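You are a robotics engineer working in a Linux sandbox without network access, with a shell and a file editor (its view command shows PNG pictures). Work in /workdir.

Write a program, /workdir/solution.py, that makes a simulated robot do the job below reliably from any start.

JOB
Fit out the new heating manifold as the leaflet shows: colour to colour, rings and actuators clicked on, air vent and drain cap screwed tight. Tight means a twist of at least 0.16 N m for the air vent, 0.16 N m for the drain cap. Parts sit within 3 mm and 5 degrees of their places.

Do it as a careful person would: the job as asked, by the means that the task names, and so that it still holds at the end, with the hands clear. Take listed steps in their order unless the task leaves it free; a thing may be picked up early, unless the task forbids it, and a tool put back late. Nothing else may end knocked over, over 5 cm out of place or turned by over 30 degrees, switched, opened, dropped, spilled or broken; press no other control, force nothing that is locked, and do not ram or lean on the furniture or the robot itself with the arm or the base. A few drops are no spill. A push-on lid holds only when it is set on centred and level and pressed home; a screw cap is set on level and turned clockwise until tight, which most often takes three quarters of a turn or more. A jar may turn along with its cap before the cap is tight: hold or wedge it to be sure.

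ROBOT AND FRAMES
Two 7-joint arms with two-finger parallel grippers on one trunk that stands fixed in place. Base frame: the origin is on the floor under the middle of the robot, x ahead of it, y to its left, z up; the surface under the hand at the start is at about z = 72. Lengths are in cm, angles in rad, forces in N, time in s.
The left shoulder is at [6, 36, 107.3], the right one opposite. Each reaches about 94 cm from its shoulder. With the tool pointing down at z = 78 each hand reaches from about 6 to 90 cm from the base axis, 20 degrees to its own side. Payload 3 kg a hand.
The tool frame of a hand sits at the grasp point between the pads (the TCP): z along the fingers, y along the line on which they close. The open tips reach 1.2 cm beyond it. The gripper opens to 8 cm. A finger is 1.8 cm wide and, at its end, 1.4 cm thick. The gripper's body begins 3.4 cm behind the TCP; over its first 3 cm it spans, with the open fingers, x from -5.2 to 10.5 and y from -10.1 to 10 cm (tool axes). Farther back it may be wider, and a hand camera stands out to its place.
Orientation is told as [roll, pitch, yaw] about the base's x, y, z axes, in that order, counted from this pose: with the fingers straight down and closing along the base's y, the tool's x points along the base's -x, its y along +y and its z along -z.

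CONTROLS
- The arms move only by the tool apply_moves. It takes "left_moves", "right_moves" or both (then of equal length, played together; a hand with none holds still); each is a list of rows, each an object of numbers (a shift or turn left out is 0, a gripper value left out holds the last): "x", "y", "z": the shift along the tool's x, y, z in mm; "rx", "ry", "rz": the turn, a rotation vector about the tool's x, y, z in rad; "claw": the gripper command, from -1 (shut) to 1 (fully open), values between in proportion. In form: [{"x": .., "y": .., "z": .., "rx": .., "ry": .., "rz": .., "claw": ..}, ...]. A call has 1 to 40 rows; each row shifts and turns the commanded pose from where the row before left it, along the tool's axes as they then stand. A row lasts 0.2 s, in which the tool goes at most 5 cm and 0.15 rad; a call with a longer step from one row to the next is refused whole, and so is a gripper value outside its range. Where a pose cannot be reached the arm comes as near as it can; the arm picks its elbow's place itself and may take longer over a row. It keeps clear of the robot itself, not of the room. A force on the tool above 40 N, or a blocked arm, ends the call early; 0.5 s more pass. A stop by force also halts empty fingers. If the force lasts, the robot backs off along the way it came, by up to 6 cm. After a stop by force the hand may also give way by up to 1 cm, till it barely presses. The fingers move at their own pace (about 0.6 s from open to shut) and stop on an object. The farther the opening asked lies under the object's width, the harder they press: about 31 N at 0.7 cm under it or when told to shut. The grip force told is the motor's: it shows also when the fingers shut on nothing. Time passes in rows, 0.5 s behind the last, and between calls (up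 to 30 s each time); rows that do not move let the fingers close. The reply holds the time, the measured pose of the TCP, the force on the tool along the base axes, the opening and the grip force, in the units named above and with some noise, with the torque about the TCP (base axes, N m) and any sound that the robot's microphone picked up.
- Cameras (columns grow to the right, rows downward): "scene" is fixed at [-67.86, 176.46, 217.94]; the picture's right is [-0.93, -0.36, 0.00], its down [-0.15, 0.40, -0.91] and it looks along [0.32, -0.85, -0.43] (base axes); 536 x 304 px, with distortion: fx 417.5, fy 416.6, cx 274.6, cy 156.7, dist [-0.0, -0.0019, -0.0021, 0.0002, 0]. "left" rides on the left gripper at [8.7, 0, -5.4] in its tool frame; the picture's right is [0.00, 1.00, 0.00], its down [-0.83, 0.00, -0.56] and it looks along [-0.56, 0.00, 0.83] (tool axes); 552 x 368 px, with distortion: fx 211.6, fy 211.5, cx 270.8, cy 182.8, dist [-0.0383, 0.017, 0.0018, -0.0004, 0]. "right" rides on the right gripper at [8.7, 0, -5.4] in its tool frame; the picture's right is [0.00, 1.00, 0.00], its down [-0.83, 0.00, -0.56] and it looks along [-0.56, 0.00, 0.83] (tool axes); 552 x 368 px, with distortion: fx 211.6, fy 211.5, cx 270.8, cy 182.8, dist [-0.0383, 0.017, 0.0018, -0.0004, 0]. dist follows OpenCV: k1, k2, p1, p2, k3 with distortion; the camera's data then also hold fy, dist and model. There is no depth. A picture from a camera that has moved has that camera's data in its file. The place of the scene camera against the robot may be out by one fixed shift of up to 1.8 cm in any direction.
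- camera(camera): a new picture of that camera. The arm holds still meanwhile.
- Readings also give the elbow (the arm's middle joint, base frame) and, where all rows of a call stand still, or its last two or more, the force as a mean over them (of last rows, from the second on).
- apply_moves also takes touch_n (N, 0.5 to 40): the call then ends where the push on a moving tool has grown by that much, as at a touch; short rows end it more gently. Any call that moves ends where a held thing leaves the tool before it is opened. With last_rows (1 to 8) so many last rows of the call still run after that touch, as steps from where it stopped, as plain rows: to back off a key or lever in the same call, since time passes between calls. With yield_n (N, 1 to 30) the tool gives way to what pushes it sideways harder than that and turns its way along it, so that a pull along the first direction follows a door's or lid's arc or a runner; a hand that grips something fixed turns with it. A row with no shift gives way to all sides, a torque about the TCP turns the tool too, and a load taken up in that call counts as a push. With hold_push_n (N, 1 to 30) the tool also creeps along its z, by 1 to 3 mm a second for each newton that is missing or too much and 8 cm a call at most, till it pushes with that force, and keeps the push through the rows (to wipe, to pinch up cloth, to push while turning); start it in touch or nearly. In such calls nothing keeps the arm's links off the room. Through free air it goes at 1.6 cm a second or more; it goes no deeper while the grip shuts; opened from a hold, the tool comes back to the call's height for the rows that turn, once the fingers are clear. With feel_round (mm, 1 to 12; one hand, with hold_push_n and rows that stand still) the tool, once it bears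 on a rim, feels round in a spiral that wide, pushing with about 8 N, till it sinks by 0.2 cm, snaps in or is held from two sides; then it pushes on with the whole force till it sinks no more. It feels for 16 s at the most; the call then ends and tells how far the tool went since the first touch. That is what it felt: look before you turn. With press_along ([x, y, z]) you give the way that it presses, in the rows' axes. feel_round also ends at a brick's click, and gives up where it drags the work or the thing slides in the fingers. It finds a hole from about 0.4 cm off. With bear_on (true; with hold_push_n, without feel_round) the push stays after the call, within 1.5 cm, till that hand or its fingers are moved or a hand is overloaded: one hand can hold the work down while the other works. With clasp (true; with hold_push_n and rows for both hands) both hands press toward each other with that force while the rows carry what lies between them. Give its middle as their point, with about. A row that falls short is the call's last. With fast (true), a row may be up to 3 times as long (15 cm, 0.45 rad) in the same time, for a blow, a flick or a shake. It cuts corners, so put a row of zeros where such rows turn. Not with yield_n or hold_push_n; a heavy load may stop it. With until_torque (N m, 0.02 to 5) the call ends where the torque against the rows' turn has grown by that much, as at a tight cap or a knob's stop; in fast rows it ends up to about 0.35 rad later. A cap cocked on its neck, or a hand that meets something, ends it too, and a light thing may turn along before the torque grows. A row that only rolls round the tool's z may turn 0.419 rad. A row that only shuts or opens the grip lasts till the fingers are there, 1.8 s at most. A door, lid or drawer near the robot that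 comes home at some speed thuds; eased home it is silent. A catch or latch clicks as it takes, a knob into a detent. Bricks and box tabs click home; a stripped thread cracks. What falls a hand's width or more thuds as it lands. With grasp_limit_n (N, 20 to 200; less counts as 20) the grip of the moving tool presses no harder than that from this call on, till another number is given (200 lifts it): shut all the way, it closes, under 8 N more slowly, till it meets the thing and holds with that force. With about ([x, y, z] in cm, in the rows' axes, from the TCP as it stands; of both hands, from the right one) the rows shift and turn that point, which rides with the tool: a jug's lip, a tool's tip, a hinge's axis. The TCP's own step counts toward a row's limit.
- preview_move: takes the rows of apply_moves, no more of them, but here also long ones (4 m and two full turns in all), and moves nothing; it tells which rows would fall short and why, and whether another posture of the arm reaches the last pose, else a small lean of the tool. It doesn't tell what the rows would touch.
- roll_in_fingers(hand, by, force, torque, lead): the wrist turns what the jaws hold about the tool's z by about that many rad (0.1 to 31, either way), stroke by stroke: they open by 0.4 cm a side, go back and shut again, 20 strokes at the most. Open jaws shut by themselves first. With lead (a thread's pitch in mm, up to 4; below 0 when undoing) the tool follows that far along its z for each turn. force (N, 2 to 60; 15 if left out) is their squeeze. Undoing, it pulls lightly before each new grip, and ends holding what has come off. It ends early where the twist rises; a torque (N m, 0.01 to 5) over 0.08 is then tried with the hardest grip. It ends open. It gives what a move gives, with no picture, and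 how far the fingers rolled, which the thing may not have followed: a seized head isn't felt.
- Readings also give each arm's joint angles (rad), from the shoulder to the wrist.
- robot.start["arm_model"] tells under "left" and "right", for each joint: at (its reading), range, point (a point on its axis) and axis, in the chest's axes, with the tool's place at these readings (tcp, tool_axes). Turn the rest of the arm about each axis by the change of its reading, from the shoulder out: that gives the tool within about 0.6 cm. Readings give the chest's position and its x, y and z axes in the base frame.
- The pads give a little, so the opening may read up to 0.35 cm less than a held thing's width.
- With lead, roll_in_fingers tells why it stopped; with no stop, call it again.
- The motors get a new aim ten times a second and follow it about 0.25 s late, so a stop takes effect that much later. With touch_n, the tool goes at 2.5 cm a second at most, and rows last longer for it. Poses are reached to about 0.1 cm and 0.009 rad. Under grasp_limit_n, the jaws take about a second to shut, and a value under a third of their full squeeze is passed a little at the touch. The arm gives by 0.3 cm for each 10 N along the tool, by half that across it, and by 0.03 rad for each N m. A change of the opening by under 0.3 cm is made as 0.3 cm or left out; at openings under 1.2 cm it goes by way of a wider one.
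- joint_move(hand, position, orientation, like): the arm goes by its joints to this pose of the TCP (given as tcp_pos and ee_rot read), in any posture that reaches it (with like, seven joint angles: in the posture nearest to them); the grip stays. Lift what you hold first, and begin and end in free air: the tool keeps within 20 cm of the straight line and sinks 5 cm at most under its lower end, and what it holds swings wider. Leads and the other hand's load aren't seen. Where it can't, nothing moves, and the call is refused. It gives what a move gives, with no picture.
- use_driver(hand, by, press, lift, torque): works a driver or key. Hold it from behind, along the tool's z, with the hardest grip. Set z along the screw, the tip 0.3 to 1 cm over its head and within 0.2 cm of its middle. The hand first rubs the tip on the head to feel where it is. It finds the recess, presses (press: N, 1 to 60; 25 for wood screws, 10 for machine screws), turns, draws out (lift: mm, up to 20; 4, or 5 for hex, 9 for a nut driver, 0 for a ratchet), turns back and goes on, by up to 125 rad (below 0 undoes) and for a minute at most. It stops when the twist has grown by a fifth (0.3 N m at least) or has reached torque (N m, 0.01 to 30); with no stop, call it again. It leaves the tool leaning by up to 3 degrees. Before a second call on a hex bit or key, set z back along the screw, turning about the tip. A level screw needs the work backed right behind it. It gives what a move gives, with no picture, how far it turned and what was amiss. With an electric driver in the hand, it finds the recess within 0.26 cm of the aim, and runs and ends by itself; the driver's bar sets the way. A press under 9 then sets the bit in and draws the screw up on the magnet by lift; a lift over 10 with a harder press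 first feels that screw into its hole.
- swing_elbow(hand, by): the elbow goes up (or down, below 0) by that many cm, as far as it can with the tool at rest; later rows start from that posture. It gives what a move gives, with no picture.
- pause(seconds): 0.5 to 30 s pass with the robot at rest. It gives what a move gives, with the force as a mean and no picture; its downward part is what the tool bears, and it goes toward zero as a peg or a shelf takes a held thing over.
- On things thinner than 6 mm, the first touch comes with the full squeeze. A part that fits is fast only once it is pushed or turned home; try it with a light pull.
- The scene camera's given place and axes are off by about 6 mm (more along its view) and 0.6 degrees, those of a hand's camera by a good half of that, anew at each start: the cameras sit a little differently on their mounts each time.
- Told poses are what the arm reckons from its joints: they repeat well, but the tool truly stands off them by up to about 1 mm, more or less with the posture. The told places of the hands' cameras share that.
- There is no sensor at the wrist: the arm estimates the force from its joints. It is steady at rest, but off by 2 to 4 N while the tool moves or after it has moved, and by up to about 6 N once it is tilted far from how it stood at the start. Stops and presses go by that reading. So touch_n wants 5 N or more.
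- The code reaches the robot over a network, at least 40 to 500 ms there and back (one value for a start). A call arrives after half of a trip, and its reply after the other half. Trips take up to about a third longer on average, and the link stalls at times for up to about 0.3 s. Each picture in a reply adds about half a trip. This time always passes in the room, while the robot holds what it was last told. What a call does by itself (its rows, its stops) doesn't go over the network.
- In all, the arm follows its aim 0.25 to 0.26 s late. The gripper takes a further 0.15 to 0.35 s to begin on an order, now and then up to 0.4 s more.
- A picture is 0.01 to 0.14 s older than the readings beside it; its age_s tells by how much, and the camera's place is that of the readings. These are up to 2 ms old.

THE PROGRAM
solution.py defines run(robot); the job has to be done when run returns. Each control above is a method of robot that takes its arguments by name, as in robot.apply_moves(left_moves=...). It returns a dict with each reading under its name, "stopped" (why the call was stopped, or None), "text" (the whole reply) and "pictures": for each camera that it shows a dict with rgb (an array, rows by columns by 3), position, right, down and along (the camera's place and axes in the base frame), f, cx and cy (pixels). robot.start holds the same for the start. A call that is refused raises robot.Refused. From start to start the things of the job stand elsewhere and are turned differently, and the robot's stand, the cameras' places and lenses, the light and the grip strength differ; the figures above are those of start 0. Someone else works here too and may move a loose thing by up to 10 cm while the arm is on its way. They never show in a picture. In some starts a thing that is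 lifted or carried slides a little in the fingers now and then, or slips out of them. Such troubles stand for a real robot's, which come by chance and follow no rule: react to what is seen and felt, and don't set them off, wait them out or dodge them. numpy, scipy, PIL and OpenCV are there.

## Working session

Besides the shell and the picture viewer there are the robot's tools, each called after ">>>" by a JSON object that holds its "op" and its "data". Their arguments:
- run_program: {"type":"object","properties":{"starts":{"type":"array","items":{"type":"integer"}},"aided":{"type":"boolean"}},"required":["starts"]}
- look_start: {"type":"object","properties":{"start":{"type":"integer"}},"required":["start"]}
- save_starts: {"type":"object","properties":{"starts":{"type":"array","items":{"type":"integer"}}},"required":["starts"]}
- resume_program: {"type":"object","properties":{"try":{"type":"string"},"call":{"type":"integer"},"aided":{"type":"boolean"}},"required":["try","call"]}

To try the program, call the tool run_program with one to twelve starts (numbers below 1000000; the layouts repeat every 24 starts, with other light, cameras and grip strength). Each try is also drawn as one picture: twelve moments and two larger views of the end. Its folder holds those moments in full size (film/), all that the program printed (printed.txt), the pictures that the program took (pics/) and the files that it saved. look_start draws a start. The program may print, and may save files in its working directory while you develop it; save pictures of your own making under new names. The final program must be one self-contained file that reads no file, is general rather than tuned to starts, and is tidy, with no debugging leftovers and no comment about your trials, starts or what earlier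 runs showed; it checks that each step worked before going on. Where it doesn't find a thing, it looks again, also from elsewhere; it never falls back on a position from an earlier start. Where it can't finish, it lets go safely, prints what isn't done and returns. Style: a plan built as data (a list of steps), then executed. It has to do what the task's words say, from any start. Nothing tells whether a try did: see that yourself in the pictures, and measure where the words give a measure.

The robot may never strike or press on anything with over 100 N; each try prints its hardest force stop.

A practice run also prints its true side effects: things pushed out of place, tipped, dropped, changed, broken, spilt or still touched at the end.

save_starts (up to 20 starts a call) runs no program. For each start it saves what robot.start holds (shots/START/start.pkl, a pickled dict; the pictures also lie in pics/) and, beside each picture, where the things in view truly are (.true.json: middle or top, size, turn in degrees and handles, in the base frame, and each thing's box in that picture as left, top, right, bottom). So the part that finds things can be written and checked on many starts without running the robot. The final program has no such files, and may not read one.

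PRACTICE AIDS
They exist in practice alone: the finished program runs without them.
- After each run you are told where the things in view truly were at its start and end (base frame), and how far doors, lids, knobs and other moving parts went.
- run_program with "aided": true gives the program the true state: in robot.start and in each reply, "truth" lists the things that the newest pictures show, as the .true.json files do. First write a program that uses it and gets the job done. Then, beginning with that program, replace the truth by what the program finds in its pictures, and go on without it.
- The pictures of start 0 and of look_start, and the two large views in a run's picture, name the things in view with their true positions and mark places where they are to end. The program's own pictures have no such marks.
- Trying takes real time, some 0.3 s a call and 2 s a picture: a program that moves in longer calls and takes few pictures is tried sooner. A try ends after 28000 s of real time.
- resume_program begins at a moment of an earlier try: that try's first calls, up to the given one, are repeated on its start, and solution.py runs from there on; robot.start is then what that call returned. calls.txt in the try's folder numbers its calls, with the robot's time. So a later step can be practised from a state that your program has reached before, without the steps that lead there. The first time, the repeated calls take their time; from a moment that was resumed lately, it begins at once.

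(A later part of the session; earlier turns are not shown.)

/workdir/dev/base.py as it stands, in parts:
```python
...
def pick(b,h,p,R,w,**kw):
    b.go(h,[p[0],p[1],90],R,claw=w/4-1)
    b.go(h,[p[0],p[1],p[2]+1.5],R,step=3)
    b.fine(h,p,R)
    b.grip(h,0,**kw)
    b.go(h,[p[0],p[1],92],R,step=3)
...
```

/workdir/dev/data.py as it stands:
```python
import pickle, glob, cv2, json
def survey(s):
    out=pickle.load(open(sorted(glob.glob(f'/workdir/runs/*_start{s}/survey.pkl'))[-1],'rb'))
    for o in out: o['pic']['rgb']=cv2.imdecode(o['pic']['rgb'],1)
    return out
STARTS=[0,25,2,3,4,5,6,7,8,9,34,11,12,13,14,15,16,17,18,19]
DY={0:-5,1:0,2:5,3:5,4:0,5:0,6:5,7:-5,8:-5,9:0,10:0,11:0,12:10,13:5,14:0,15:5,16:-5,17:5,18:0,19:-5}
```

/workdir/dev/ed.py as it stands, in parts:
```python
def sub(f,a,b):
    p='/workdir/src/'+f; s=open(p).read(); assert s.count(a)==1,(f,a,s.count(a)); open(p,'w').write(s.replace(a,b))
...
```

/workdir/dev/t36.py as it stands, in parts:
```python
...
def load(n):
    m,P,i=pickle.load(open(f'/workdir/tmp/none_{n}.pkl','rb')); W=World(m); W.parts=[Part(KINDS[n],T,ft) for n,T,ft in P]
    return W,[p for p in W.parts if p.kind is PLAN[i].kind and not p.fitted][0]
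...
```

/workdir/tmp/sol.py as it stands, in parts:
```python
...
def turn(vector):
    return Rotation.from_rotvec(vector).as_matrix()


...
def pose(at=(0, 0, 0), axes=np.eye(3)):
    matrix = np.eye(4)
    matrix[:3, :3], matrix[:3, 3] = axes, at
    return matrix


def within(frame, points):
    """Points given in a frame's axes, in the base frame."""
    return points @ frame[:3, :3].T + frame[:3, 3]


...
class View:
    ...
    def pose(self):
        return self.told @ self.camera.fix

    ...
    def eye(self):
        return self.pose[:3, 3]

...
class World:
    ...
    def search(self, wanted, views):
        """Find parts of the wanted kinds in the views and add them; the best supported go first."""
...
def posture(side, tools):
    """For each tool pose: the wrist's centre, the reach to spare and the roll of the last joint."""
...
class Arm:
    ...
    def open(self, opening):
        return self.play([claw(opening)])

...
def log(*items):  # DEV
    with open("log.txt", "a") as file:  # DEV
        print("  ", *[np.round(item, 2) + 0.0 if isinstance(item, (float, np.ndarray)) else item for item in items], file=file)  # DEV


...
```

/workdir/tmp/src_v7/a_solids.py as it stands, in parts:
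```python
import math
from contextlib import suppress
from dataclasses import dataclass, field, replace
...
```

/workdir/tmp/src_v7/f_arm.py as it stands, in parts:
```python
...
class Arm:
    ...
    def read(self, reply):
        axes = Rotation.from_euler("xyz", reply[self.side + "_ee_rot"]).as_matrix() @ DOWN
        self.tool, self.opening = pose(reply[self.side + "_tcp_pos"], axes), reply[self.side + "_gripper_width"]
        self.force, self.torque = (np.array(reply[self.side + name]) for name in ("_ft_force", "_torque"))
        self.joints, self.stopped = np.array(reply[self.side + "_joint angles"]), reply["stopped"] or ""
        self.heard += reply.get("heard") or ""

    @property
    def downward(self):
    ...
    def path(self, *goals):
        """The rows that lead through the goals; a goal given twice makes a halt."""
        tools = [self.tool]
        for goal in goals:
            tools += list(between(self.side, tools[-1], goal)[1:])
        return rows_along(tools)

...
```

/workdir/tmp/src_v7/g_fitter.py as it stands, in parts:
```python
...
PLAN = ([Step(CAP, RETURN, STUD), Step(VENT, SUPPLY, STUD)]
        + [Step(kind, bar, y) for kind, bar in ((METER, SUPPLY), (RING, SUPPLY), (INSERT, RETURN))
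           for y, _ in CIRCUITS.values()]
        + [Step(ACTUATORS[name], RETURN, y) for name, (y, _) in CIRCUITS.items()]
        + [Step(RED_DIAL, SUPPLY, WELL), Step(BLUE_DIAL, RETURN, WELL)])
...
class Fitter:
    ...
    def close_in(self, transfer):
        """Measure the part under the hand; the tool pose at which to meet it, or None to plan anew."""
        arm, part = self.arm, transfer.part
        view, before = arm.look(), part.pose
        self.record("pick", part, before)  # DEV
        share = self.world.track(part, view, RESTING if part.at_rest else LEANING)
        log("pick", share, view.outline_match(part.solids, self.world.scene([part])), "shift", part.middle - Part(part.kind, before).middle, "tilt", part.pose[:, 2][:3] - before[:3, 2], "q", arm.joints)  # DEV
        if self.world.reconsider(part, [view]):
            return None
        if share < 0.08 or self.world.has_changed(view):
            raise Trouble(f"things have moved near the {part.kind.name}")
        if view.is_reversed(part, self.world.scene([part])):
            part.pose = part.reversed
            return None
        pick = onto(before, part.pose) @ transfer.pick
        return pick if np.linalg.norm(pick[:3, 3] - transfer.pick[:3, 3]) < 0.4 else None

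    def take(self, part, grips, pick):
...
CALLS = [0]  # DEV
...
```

View /workdir/tmp/a.png

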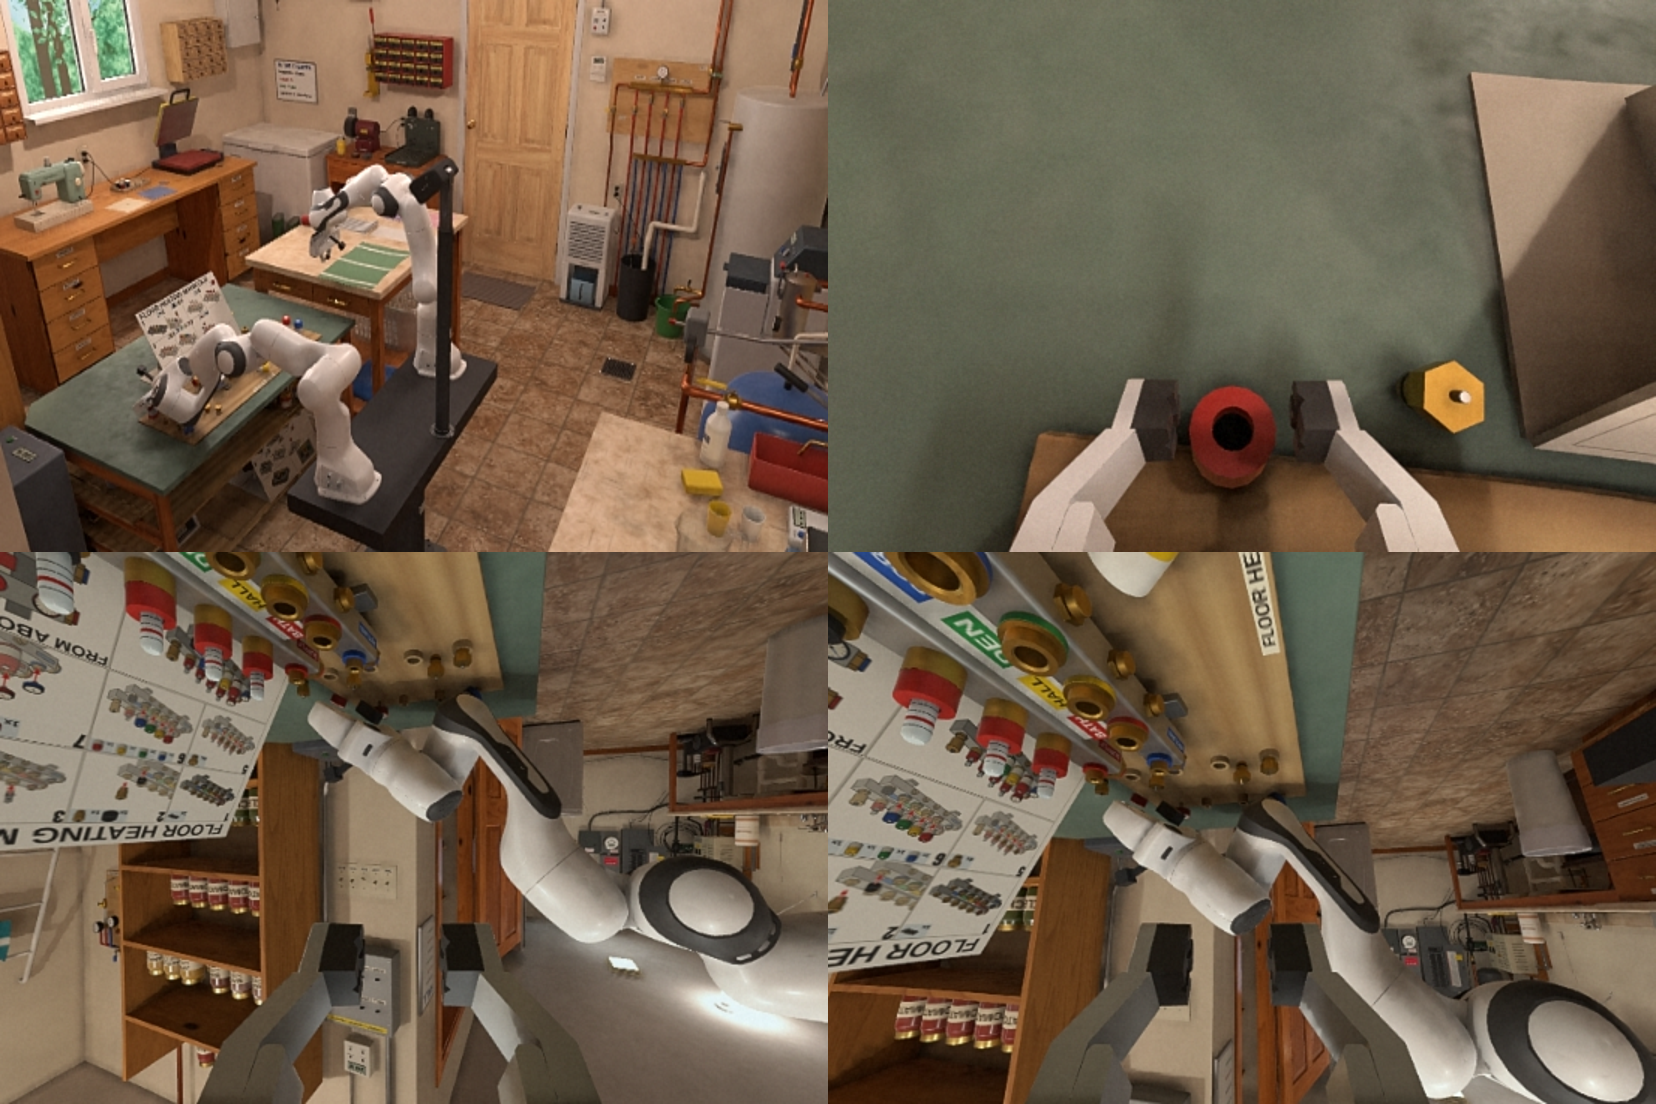

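```bash
cd /workdir/dev && cat > t41.py <<'EOF'
"""How low the forearm's plate comes at the picks."""
from lib import *
import pickle,glob,re,sys
M=pickle.load(open('/workdir/shots/0/start.pkl','rb'))['arm_model']
def fk(side,q):
    m=M[side]; T=np.eye(4); out=[]
    for p,a,q0,qi in zip(m['point'],m['axis'],m['at'],q):
        p=np.array(p); a=np.array(a)
        out.append((within(T,p)+[0,0,107.3],T[:3,:3]@a))
        T=T@pose(p,turn(a*(qi-q0)))@pose(-p)
    return out,within(T,np.array(m['tcp']))+[0,0,107.3],T[:3,:3]@np.array(m['tool_axes']).T
if __name__=='__main__':
    o,t,R=fk('left',[0.01, 1.344, -0.243, 1.019, -0.874, -0.161, -2.053])
    print('blocked',t.round(1),'wrist',o[5][0].round(1),'axis6',o[5][1].round(2),'axis5',o[4][1].round(2), 'model wrist',posture('left',pose(t,R))[0].round(1))
    print('right axis6 at start',M['right']['axis'][5],'left',M['left']['axis'][5])
    rows=[]
    for f in sorted(glob.glob('/workdir/runs/'+sys.argv[1]+'/log.txt')):
        for line in open(f):
            if '>>' in line:
                side='left' if ' left ' in line else 'right'; head=line.strip(); mid=np.array(re.search(r'\[(.*?)\]',line).group(1).split(),float)
            elif line.strip().startswith('pick') and ' q ' in line:
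                g=re.findall(r'\[(.*?)\]',line); q=np.array(g[-1].split(),float); tilt=np.array(g[1].split(),float)
                o,t,R=fk(side,q); w,a=o[5]
                drop=t[2]-(mid[2]+1)
                mw=posture(side,pose(t,R))[0]
                rows.append((min(w[2]+10*a[2],w[2]-5*a[2])-drop,w[2]-drop,a[2],np.linalg.norm(mw-w),np.linalg.norm(tilt),f.split('/')[-2],head[:60]+head[-32:],q))
    print(len(rows))
    for r in sorted(rows,key=first)[:25]: print(np.round(r[:5],2),*r[5:])
    print()
    for r in sorted(rows,key=lambda r:-r[4])[:25]: print(np.round(r[:5],2),*r[5:])
EOF
OMP_NUM_THREADS=1 python3 t41.py '0[23][0-9]_*' | cut -c1-230
```

```text
blocked [90.5 38.  75.9] wrist [71.3 44.2 85.9] axis6 [0.52 0.52 0.68] axis5 [-0.7  -0.2   0.69] model wrist [69.  37.7 82.4]
right axis6 at start [-0.199, 0.98, 0.0001] left [0.2417, 0.9704, -0.0001]
1381
[79.98 87.87 -0.79 13.63  0.  ] 022_start32 >> flip locking ring left [64.61 24.94 73.7 ] 3.14 [68.17 26 ] 3.14 [68.17 26.42 74.35] 7.04 [ 1.52  1.15 -1.18  2.26  2.65  0.63 -1.64]
[82.04 88.94 -0.69  7.04  0.  ] 030_start85 >> green actuator right [ 84.1  -27.01  74.78] fit [74.87  21] 4.48 lean 45.0 45.0 calls 699 [ 0.51  1.01 -0.59  1.61 -0.8  -0.21 -1.8 ]
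[82.27 83.56  0.26  4.45  0.  ] 026_start55 >> valve insert left [91.91 18.81 73.55] set down [67.31 -5.9 ] 8.8 lean 45.0 45.0 calls 691 [-0.05  1.3   0.33  1.02 -0.76  0.11 -2.76]
[ 8.278e+01  9.026e+01 -7.500e-01  3.810e+00  1.000e-02] 029_start102 >> locking ring right [65.37 21.92 74.35] set down [65.34 21 ] 7.05 lean 52.5 37.5 calls 546 [ 0.87  1.14  0.06  1.05 -1.23  0.91 -1.23]
[83.08 90.11 -0.7   8.51  0.  ] 024_start37 >> green actuator right [ 84.16 -27.37  74.78] fit [74.71  19] 4.49 lean 45.0 45.0 calls 661 [ 0.48  1.01 -0.59  1.57 -0.99 -0.2  -1.62]
[8.336e+01 8.639e+01 6.100e-01 8.580e+00 1.000e-02] 023_start32 >> drain cap left [ 67.4  -19.95  74.27] set down [68.28 29.] 13.96 lean 45.0 45.0 calls 160 [ 0.47  1.14  0.25  1.22 -1.29  0.04 -2.12]
[83.45 87.41  0.79  6.19  0.  ] 023_start32 >> drain cap left [ 69.3  -22.81  73.8 ] set down [ 66.72 -1] 21.52 lean 52.5 37.5 calls 144 [ 0.88  1.12 -0.27  1.13 -1.12  0.19 -1.57]
[84.05 86.16 -0.21  1.52  0.  ] 023_start32 >> flip drain cap right [ 69.36 -22.95  73.8 ] 3.14 [ 65.53 .14 [ 65.53 -16.73  74.27] 21.33 [ 0.68  0.7  -0.42  2.19  0.17 -0.29  0.37]
[84.1  86.11  0.4   1.39  0.  ] 024_start48 >> locking ring left [92.13 21.09 72.8 ] set down [67.32  0. ] 6.39 lean 37.5 37.5 calls 500 [ 0.28  1.25 -0.18  0.97 -0.31  0.34 -2.42]
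[84.15 85.69  0.31  1.81  0.  ] 024_start48 >> locking ring left [90.85 19.   72.8 ] drag [92.1  21.16 7 ] 9.76 lean 37.5 37.5 calls 458 [ 0.21  1.21 -0.04  1.05 -0.36  0.26 -2.61]
[84.18 85.37  0.24  0.63  0.  ] 030_start96 >> locking ring left [90.76 19.15 72.79] drag [90.76 21.65 79] 9.71 lean 37.5 37.5 calls 502 [ 0.3   1.2  -0.16  1.09 -0.12  0.23 -2.75]
[ 8.418e+01  8.696e+01 -2.800e-01  4.140e+00  1.000e-02] 024_start41 >> air vent right [66.32 11.16 74.38] set down [66.32  4.55  ] 6.94 lean 37.5 52.5 calls 155 [ 0.61  0.85 -0.02  1.73 -0.52 -0.11  0.47]
[84.2  88.61 -0.44  0.87  0.  ] 030_start91 >> yellow actuator right [ 66.22 -36.43  74.78] set down [ 7] 6.51 lean 37.53 52.5 calls 673 [ 0.78  0.7  -0.72  2.37 -0.1  -0.32  0.82]
[8.439e+01 8.538e+01 2.000e-01 4.120e+00 1.000e-02] 029_start83 >> valve insert left [92.25 28.76 73.05] set down [64.67  6.7] 12.54 lean 37.5 7.5 calls 653 [-0.26  1.29  0.52  1.04 -0.87  0.31 -2.82]
[8.449e+01 8.655e+01 4.100e-01 3.470e+00 3.000e-02] 029_start88 >> valve insert left [92.55 24.29 73.05] set down [64.68  8.8] 12.72 lean 37.5 7.5 calls 566 [-0.01  1.24  0.22  0.98 -0.79  0.36 -2.4 ]
[84.62 90.35 -0.57  4.35  0.  ] 024_start43 >> yellow actuator right [ 65.88 -36.83  74.78] set down [ 7 ] 6.56 lean 37.5 52.5 calls 682 [ 0.86  0.77 -0.89  2.35 -0.49 -0.35  1.23]
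[84.66 90.44 -0.58  4.32  0.  ] 024_start43 >> yellow actuator right [ 66.19 -36.46  74.78] set down [ 7] 6.51 lean 37.51 52.5 calls 687 [ 0.87  0.78 -0.89  2.34 -0.49 -0.34  1.23]
[8.467e+01 8.670e+01 4.100e-01 3.510e+00 4.000e-02] 026_start64 >> valve insert left [92.45 24.2  73.06] set down [64.58  8.8] 12.67 lean 37.5 7.5 calls 582 [-0.01  1.25  0.23  0.98 -0.8   0.36 -2.4 ]
[8.475e+01 8.679e+01 4.100e-01 3.430e+00 4.000e-02] 024_start40 >> valve insert left [92.59 24.38 73.07] set down [64.7   8. ] 12.69 lean 37.5 7.5 calls 666 [ 0.    1.25  0.21  0.98 -0.78  0.36 -2.4 ]
[ 8.548e+01  8.647e+01 -1.000e-01  1.570e+00  1.000e-02] 026_start56 >> air vent right [67.83  7.23 74.43] set down [66.37 -0.56 ] 6.04 lean 37.46 52.5 calls 118 [ 0.59  0.83 -0.01  1.8  -0.19 -0.15  0.17]
[85.55 87.82 -0.23  1.4   0.  ] 029_start81 >> locking ring left [91.48 26.75 72.8 ] set down [67.35  5.9 ] 7.9 lean 30.0 30.0 calls 499 [ 0.14  1.21 -0.05  0.98  0.34  0.46 -0.47]
[ 8.556e+01  9.229e+01 -6.700e-01  3.490e+00  1.000e-02] 026_start51 >> blue actuator right [ 69.7  -33.19  74.78] fit [74.76 -2. ] 4.35 lean 45.0 45.0 calls 665 [ 1.    0.89 -0.88  2.08 -0.54  0.21 -1.28]
[ 8.563e+01  8.637e+01 -7.000e-02  1.130e+00  1.000e-02] 022_start7 >> air vent right [64.35 -8.45 74.37] set down [66.32 -5.46 9] 9.92 lean 37.5 52.5 calls 338 [ 0.48  0.66 -0.06  2.16 -0.12 -0.34  0.13]
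[85.63 91.62 -0.6   6.37  0.  ] 030_start91 >> yellow actuator right [ 65.94 -36.8   74.77] set down [ 79] 6.56 lean 37.5 52.5 calls 670 [ 0.89  0.82 -0.97  2.32 -0.71 -0.38  1.46]
[ 8.565e+01  8.667e+01 -1.000e-01  1.470e+00  1.000e-02] 029_start80 >> air vent right [67.23  7.55 74.43] set down [66.28 -0.44  ] 6.29 lean 37.5 52.5 calls 120 [ 0.61  0.82 -0.02  1.81 -0.18 -0.14  0.18]

[86.05 92.26 -0.62  5.56  0.42] 029_start88 >> valve insert right [63.28  8.99 74.34] set down [67.29  0] 5.79 lean 52.51 37.5 calls 581 [ 0.46  0.95  0.5   1.53 -1.6   1.18 -0.91]
[85.96 92.08 -0.61  5.73  0.36] 029_start83 >> valve insert right [63.27  7.47 74.03] set down [67.28  5] 5.92 lean 52.27 37.5 calls 668 [ 0.54  0.88  0.36  1.58 -1.51  1.09 -0.87]
[86.37 87.66  0.26  3.64  0.31] 030_start20 >> locking ring left [89.4  37.82 73.19] set down [72.11 34.] 6.42 lean 32.06 22.5 calls 397 [-0.28  1.14  0.35  1.18 -0.75  0.36 -2.64]
[86.56 92.71 -0.62  5.    0.3 ] 026_start64 >> valve insert right [63.16  9.06 73.98] set down [67.19 -5] 6.06 lean 44.79 45.0 calls 599 [ 0.82  0.8  -0.02  1.59 -1.1   0.82  2.07]
[90.41 93.26  0.57  6.31  0.25] 030_start23 >> air vent left [65.24  3.96 74.83] set down [66.26 -0.52 7] 5.99 lean 52.47 37.5 calls 131 [ 0.66  0.73  0.    1.79 -1.37  0.88 -0.8 ]
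[85.86 92.05 -0.62  5.66  0.22] 024_start40 >> valve insert right [63.34  8.99 74.06] set down [67.3   09 ] 6.0 lean 52.8 37.5 calls 679 [ 0.45  0.94  0.5   1.55 -1.61  1.16 -0.9 ]
[8.608e+01 8.642e+01 7.000e-02 1.080e+00 2.100e-01] 026_start66 >> air vent right [ 69.28 -29.52  74.43] set down [ 67.34 -1 ] 7.31 lean 37.5 52.5 calls 124 [ 0.06  0.62  0.07  2.26  0.11 -0.4  -0.12]
[85.69 92.25 -0.66  7.67  0.19] 029_start88 >> valve insert right [63.54  8.7  74.34] set down [67.29  0] 5.94 lean 47.89 45.0 calls 586 [ 0.22  0.82  0.6   1.75 -1.85  0.82  2.06]
[8.605e+01 8.635e+01 6.000e-02 9.800e-01 1.800e-01] 024_start42 >> air vent right [ 69.28 -29.41  74.37] set down [ 67.29 -19] 7.33 lean 37.5 52.5 calls 125 [ 0.06  0.62  0.06  2.26  0.1  -0.4  -0.1 ]
[ 8.581e+01  8.662e+01 -8.000e-02  1.110e+00  1.800e-01] 030_start90 >> air vent right [65.36 12.52 74.43] set down [67.31 15.49  ] 6.86 lean 37.5 52.5 calls 161 [ 0.67  0.86 -0.01  1.73 -0.14 -0.1   0.12]
[93.96 94.8   0.17  2.55  0.18] 024_start37 >> red thermometer left [83.73 45.35 73.39] fit [82.92 17.8 8] 1.22 lean 9.65 15.0 calls 714 [-0.4   1.15  0.54  1.06 -0.76  1.06 -1.85]
[85.78 92.2  -0.64  6.34  0.15] 024_start40 >> valve insert right [63.35  8.71 74.03] set down [67.3   0] 6.13 lean 47.21 45.0 calls 685 [ 0.1   0.98  0.86  1.7  -1.86  1.15  2.07]
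[89.16 94.28 -0.51  4.37  0.14] 029_start83 >> valve insert right [63.52  7.67 74.02] set down [63.28  7] 6.65 lean 40.93 52.5 calls 673 [ 0.49  1.    0.47  1.35 -1.21  1.25 -0.9 ]
[94.59 96.16 -0.16  1.58  0.14] 029_start82 >> red thermometer left [76.91 47.15 73.73] fit [82.91 12.99] 1.53 lean 11.63 15.0 calls 797 [-0.6   0.95  0.62  1.25 -0.38  1.24 -2.37]
[90.91 93.44  0.51  6.84  0.14] 024_start43 >> air vent left [63.2  11.93 74.38] set down [66.27 -0.54 7 ] 6.35 lean 52.5 37.5 calls 125 [ 0.65  0.63 -0.07  1.98 -1.38  0.84 -0.7 ]
[88.18 91.1   0.58 11.01  0.13] 024_start57 >> red thermometer left [67.35  4.44 74.7 ] fit [82.85 12.691] 5.25 lean 37.5 52.5 calls 950 [ 0.83  0.87 -0.6   1.85 -1.15 -0.43 -1.8 ]
[90.76 93.36  0.52  6.93  0.12] 029_start76 >> air vent left [65.35 12.51 74.43] set down [67.34 15.5  7 ] 6.25 lean 52.5 37.5 calls 193 [ 0.57  0.65 -0.02  1.94 -1.43  0.84 -0.72]
[88.45 91.49  0.61  2.05  0.12] 024_start36 >> air vent left [ 67.34 -19.53  74.38] set down [67.33 -6.5 ] 9.05 lean 37.5 52.5 calls 133 [ 0.96  1.14 -0.24  1.05 -0.56  0.75  1.52]
[97.01 97.48  0.1   1.06  0.12] 029_start83 >> blue actuator right [ 70.55 -39.34  74.77] set down [ 71.89] 7.81 lean 37.5 52.5 calls 30 [-0.26  1.16  0.39  0.91 -0.29  1.78 -2.98]
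[88.64 93.32 -0.47  1.39  0.12] 029_start76 >> valve insert left [85.61 30.97 73.95] set down [71.34 30. ] 5.83 lean 27.5 52.5 calls 824 [-0.14  1.12  0.19  1.05  0.39  0.91 -1.58]
[90.87 93.38  0.5   6.96  0.11] 030_start91 >> air vent left [63.44 12.08 74.42] set down [66.34 -0.47 79] 6.35 lean 52.5 37.5 calls 142 [ 0.59  0.63 -0.01  1.98 -1.43  0.87 -0.68]
[88.84 92.22  0.68  3.74  0.1 ] 029_start81 >> red actuator left [ 67.32 -16.56  74.78] fit [74.9   6.91 ] 4.24 lean 45.0 45.0 calls 716 [ 0.9   1.06 -0.11  1.22 -0.96  0.77 -1.3 ]
[93.21 93.9   0.14  1.13  0.1 ] 024_start37 >> red thermometer left [83.76 45.34 73.45] fit [82.83 17.87] 1.39 lean 10.07 15.0 calls 757 [ 0.19  1.09 -0.43  1.15  0.29  0.88  1.16]
[8.811e+01 9.140e+01 6.600e-01 5.180e+00 7.000e-02] 022_start32 >> flow meter left [66.95 -5.48 73.9 ] set down [66.95 -5.43] 7.31 lean 52.0 45.0 calls 1113 [ 0.93  0.87 -0.23  1.57 -1.14  0.77 -0.98]
[9.350e+01 9.431e+01 1.600e-01 9.500e-01 7.000e-02] 030_start85 >> red thermometer left [83.71 45.39 73.38] fit [82.81 17.943 ] 1.2 lean 9.53 15.0 calls 750 [-0.12  1.05  0.05  1.12 -0.25  0.91 -1.49]
```

```bash
cd /workdir/dev && sed -i 's/min(w\[2\]+10\*a\[2\],w\[2\]-5\*a\[2\])/min(w[2]-10*a[2],w[2]+4*a[2])/; s/print(np.round(r\[:5\],2),\*r\[5:\])/print(" ".join("%.2f"%x for x in r[:5]),*r[5:])/' t41.py && sed -i "s/head\[:60\]+head\[-32:\],q))/head[:50]+head[-26:],q,(w-10*a)[:2].round(0)))/" t41.py && OMP_NUM_THREADS=1 python3 t41.py '0[23][0-9]_*' | cut -c1-230 | head -30
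```

```text
blocked [90.5 38.  75.9] wrist [71.3 44.2 85.9] axis6 [0.52 0.52 0.68] axis5 [-0.7  -0.2   0.69] model wrist [69.  37.7 82.4]
right axis6 at start [-0.199, 0.98, 0.0001] left [0.2417, 0.9704, -0.0001]
1381
79.48 87.41 0.79 6.19 0.00 023_start32 >> drain cap left [ 69.3  -22.81  73.8 ] set down 2 lean 52.5 37.5 calls 144 [ 0.88  1.12 -0.27  1.13 -1.12  0.19 -1.57] [51. -7.]
80.33 86.39 0.61 8.58 0.01 023_start32 >> drain cap left [ 67.4  -19.95  74.27] set down 6 lean 45.0 45.0 calls 160 [ 0.47  1.14  0.25  1.22 -1.29  0.04 -2.12] [51. -2.]
80.97 83.56 0.26 4.45 0.00 026_start55 >> valve insert left [91.91 18.81 73.55] set down 8 lean 45.0 45.0 calls 691 [-0.05  1.3   0.33  1.02 -0.76  0.11 -2.76] [67. 19.]
82.09 86.11 0.40 1.39 0.00 024_start48 >> locking ring left [92.13 21.09 72.8 ] set down 9 lean 37.5 37.5 calls 500 [ 0.28  1.25 -0.18  0.97 -0.31  0.34 -2.42] [69. 15.]
82.43 86.55 0.41 3.47 0.03 029_start88 >> valve insert left [92.55 24.29 73.05] set down 72 lean 37.5 7.5 calls 566 [-0.01  1.24  0.22  0.98 -0.79  0.36 -2.4 ] [69. 21.]
82.59 90.24 0.76 3.26 0.00 024_start37 >> yellow actuator left [ 63.23 -26.81  74.78] fit6 lean 52.5 37.5 calls 635 [ 1.02  1.2  -0.11  0.97 -1.05  0.85 -1.32] [ 39. -19.]
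82.62 85.69 0.31 1.81 0.00 024_start48 >> locking ring left [90.85 19.   72.8 ] drag [92.6 lean 37.5 37.5 calls 458 [ 0.21  1.21 -0.04  1.05 -0.36  0.26 -2.61] [68. 15.]
82.63 86.70 0.41 3.51 0.04 026_start64 >> valve insert left [92.45 24.2  73.06] set down 67 lean 37.5 7.5 calls 582 [-0.01  1.25  0.23  0.98 -0.8   0.36 -2.4 ] [69. 21.]
82.72 86.79 0.41 3.43 0.04 024_start40 >> valve insert left [92.59 24.38 73.07] set down 69 lean 37.5 7.5 calls 666 [ 0.    1.25  0.21  0.98 -0.78  0.36 -2.4 ] [69. 21.]
82.93 90.49 0.76 3.73 0.01 030_start85 >> yellow actuator left [ 63.16 -26.52  74.78] fit4 lean 52.5 37.5 calls 678 [ 0.9   1.18  0.12  0.99 -1.28  0.91 -1.27] [ 39. -18.]
83.00 85.37 0.24 0.63 0.00 030_start96 >> locking ring left [90.76 19.15 72.79] drag [90.1 lean 37.5 37.5 calls 502 [ 0.3   1.2  -0.16  1.09 -0.12  0.23 -2.75] [68. 13.]
83.34 90.65 0.73 14.50 0.00 022_start32 >> flip locking ring left [67.45 26.59 74.35] 1.577 [65.38 29.54 72.9 ] 5.76 [-0.94  0.96  1.    2.13 -2.71  0.56 -1.17] [49. 42.]
83.40 85.38 0.20 4.12 0.01 029_start83 >> valve insert left [92.25 28.76 73.05] set down 54 lean 37.5 7.5 calls 653 [-0.26  1.29  0.52  1.04 -0.87  0.31 -2.82] [69. 26.]
83.73 90.77 0.70 4.61 0.04 029_start81 >> flow meter left [ 67.31 -16.59  73.89] set down9 lean 52.0 45.0 calls 363 [ 0.64  1.09  0.35  1.21 -1.5   1.04 -1.11] [ 43. -11.]
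84.15 91.34 0.72 4.32 0.00 026_start53 >> yellow actuator left [ 67.38 -16.45  74.78] fit2 lean 52.5 37.5 calls 675 [ 0.86  1.05 -0.01  1.22 -1.21  0.88 -1.14] [ 43. -12.]
84.20 88.85 0.47 3.77 0.01 026_start55 >> yellow actuator right [ 62.91 -34.59  74.78] fi5 lean 37.5 52.5 calls 803 [-1.18  0.89  0.94  2.34 -0.55  0.07 -0.89] [ 47. -54.]
84.21 91.39 0.72 4.36 0.01 029_start77 >> yellow actuator left [ 67.26 -16.41  74.78] fit9 lean 52.5 37.5 calls 613 [ 0.88  1.04 -0.04  1.24 -1.19  0.86 -1.15] [ 43. -11.]
84.24 89.64 0.54 0.28 0.01 029_start83 >> green actuator right [ 84.18 -28.13  74.77] set3 lean 37.5 52.5 calls 770 [-0.52  1.07  0.7   1.53 -0.05  0.34 -1.09] [ 66. -45.]
84.25 91.40 0.71 4.57 0.00 030_start90 >> green actuator left [ 67.34 -16.52  74.78] fit 1 lean 52.5 37.5 calls 700 [ 0.66  1.08  0.3   1.2  -1.47  1.02 -1.11] [ 44. -11.]
84.26 87.70 0.34 5.11 0.00 029_start81 >> red thermometer left [67.33  3.83 74.7 ] fit [8 lean 37.52 52.5 calls 851 [ 0.62  0.76 -0.25  2.   -0.55 -0.31 -2.55] [45. 12.]
84.37 87.88 0.35 5.37 0.00 026_start52 >> red actuator right [ 65.33 -35.41  74.78] set d5 lean 37.5 52.5 calls 720 [-0.39  0.63  0.51  2.36  0.52 -0.52 -0.63] [ 41. -39.]
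84.40 90.07 0.57 2.29 0.00 030_start89 >> yellow actuator right [ 61.61 -23.17  74.78] se35 lean 37.5 52.5 calls 45 [-0.98  0.92  0.99  2.29 -0.35  0.2  -1.16] [ 50. -44.]
84.42 91.51 0.71 4.63 0.00 026_start66 >> green actuator left [ 67.34 -16.58  74.78] fit 1 lean 52.5 37.5 calls 700 [ 0.6   1.1   0.41  1.21 -1.56  1.07 -1.11] [ 43. -11.]
84.46 87.91 0.34 5.33 0.00 029_start76 >> red actuator right [ 65.45 -35.29  74.78] set d4 lean 37.5 52.5 calls 946 [-0.36  0.63  0.49  2.35  0.52 -0.51 -0.61] [ 42. -39.]
84.51 91.57 0.71 4.67 0.01 029_start77 >> green actuator left [ 67.25 -16.35  74.78] fit 6 lean 52.5 37.5 calls 652 [ 0.58  1.1   0.44  1.22 -1.58  1.08 -1.1 ] [ 43. -11.]

89.77 92.26 -0.62 5.56 0.42 029_start88 >> valve insert right [63.28  8.99 74.34] set down lean 52.51 37.5 calls 581 [ 0.46  0.95  0.5   1.53 -1.6   1.18 -0.91] [54. 13.]
```

```bash
cd /workdir && cat > /tmp/e2.py <<'EOF'
import sys; sys.path.insert(0,'/workdir/dev')
from ed import *
sub('g_fitter.py','''        return pick if np.linalg.norm(pick[:3, 3] - transfer.pick[:3, 3]) < 0.4 else None
''','''        *swings, shift = np.linalg.norm(pick - transfer.pick, axis=0)
        return pick if shift < 0.4 and max(swings) < 0.12 else None
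''')
sub('f_arm.py','''        self.heard += reply.get("heard") or ""
''','''        self.heard += reply.get("heard") or ""
        [log("LEANT", line, self.tool[:3, 3], self.joints, "calls", CALLS[0]) for line in reply["text"].splitlines() if "leant" in line]  # DEV
''')
sub('a_solids.py','''import math
from contextlib''','''"""Fit out the heating manifold: drain cap, air vent, flow meters, rings, inserts, actuators and thermometers.

The hand cameras find the manifold and the loose parts by matching solid models to their pictures. PLAN lists the
seats in the leaflet's order; for each, the planner picks a hand and a grip, and the fitter carries the part there,
fastens it and checks it by feel and by sight. Lengths are in cm, angles in rad and forces in N.
"""
import math
from contextlib''')
EOF
python3 /tmp/e2.py && bash dev/build.sh
```

```text
1758 solution.py
```

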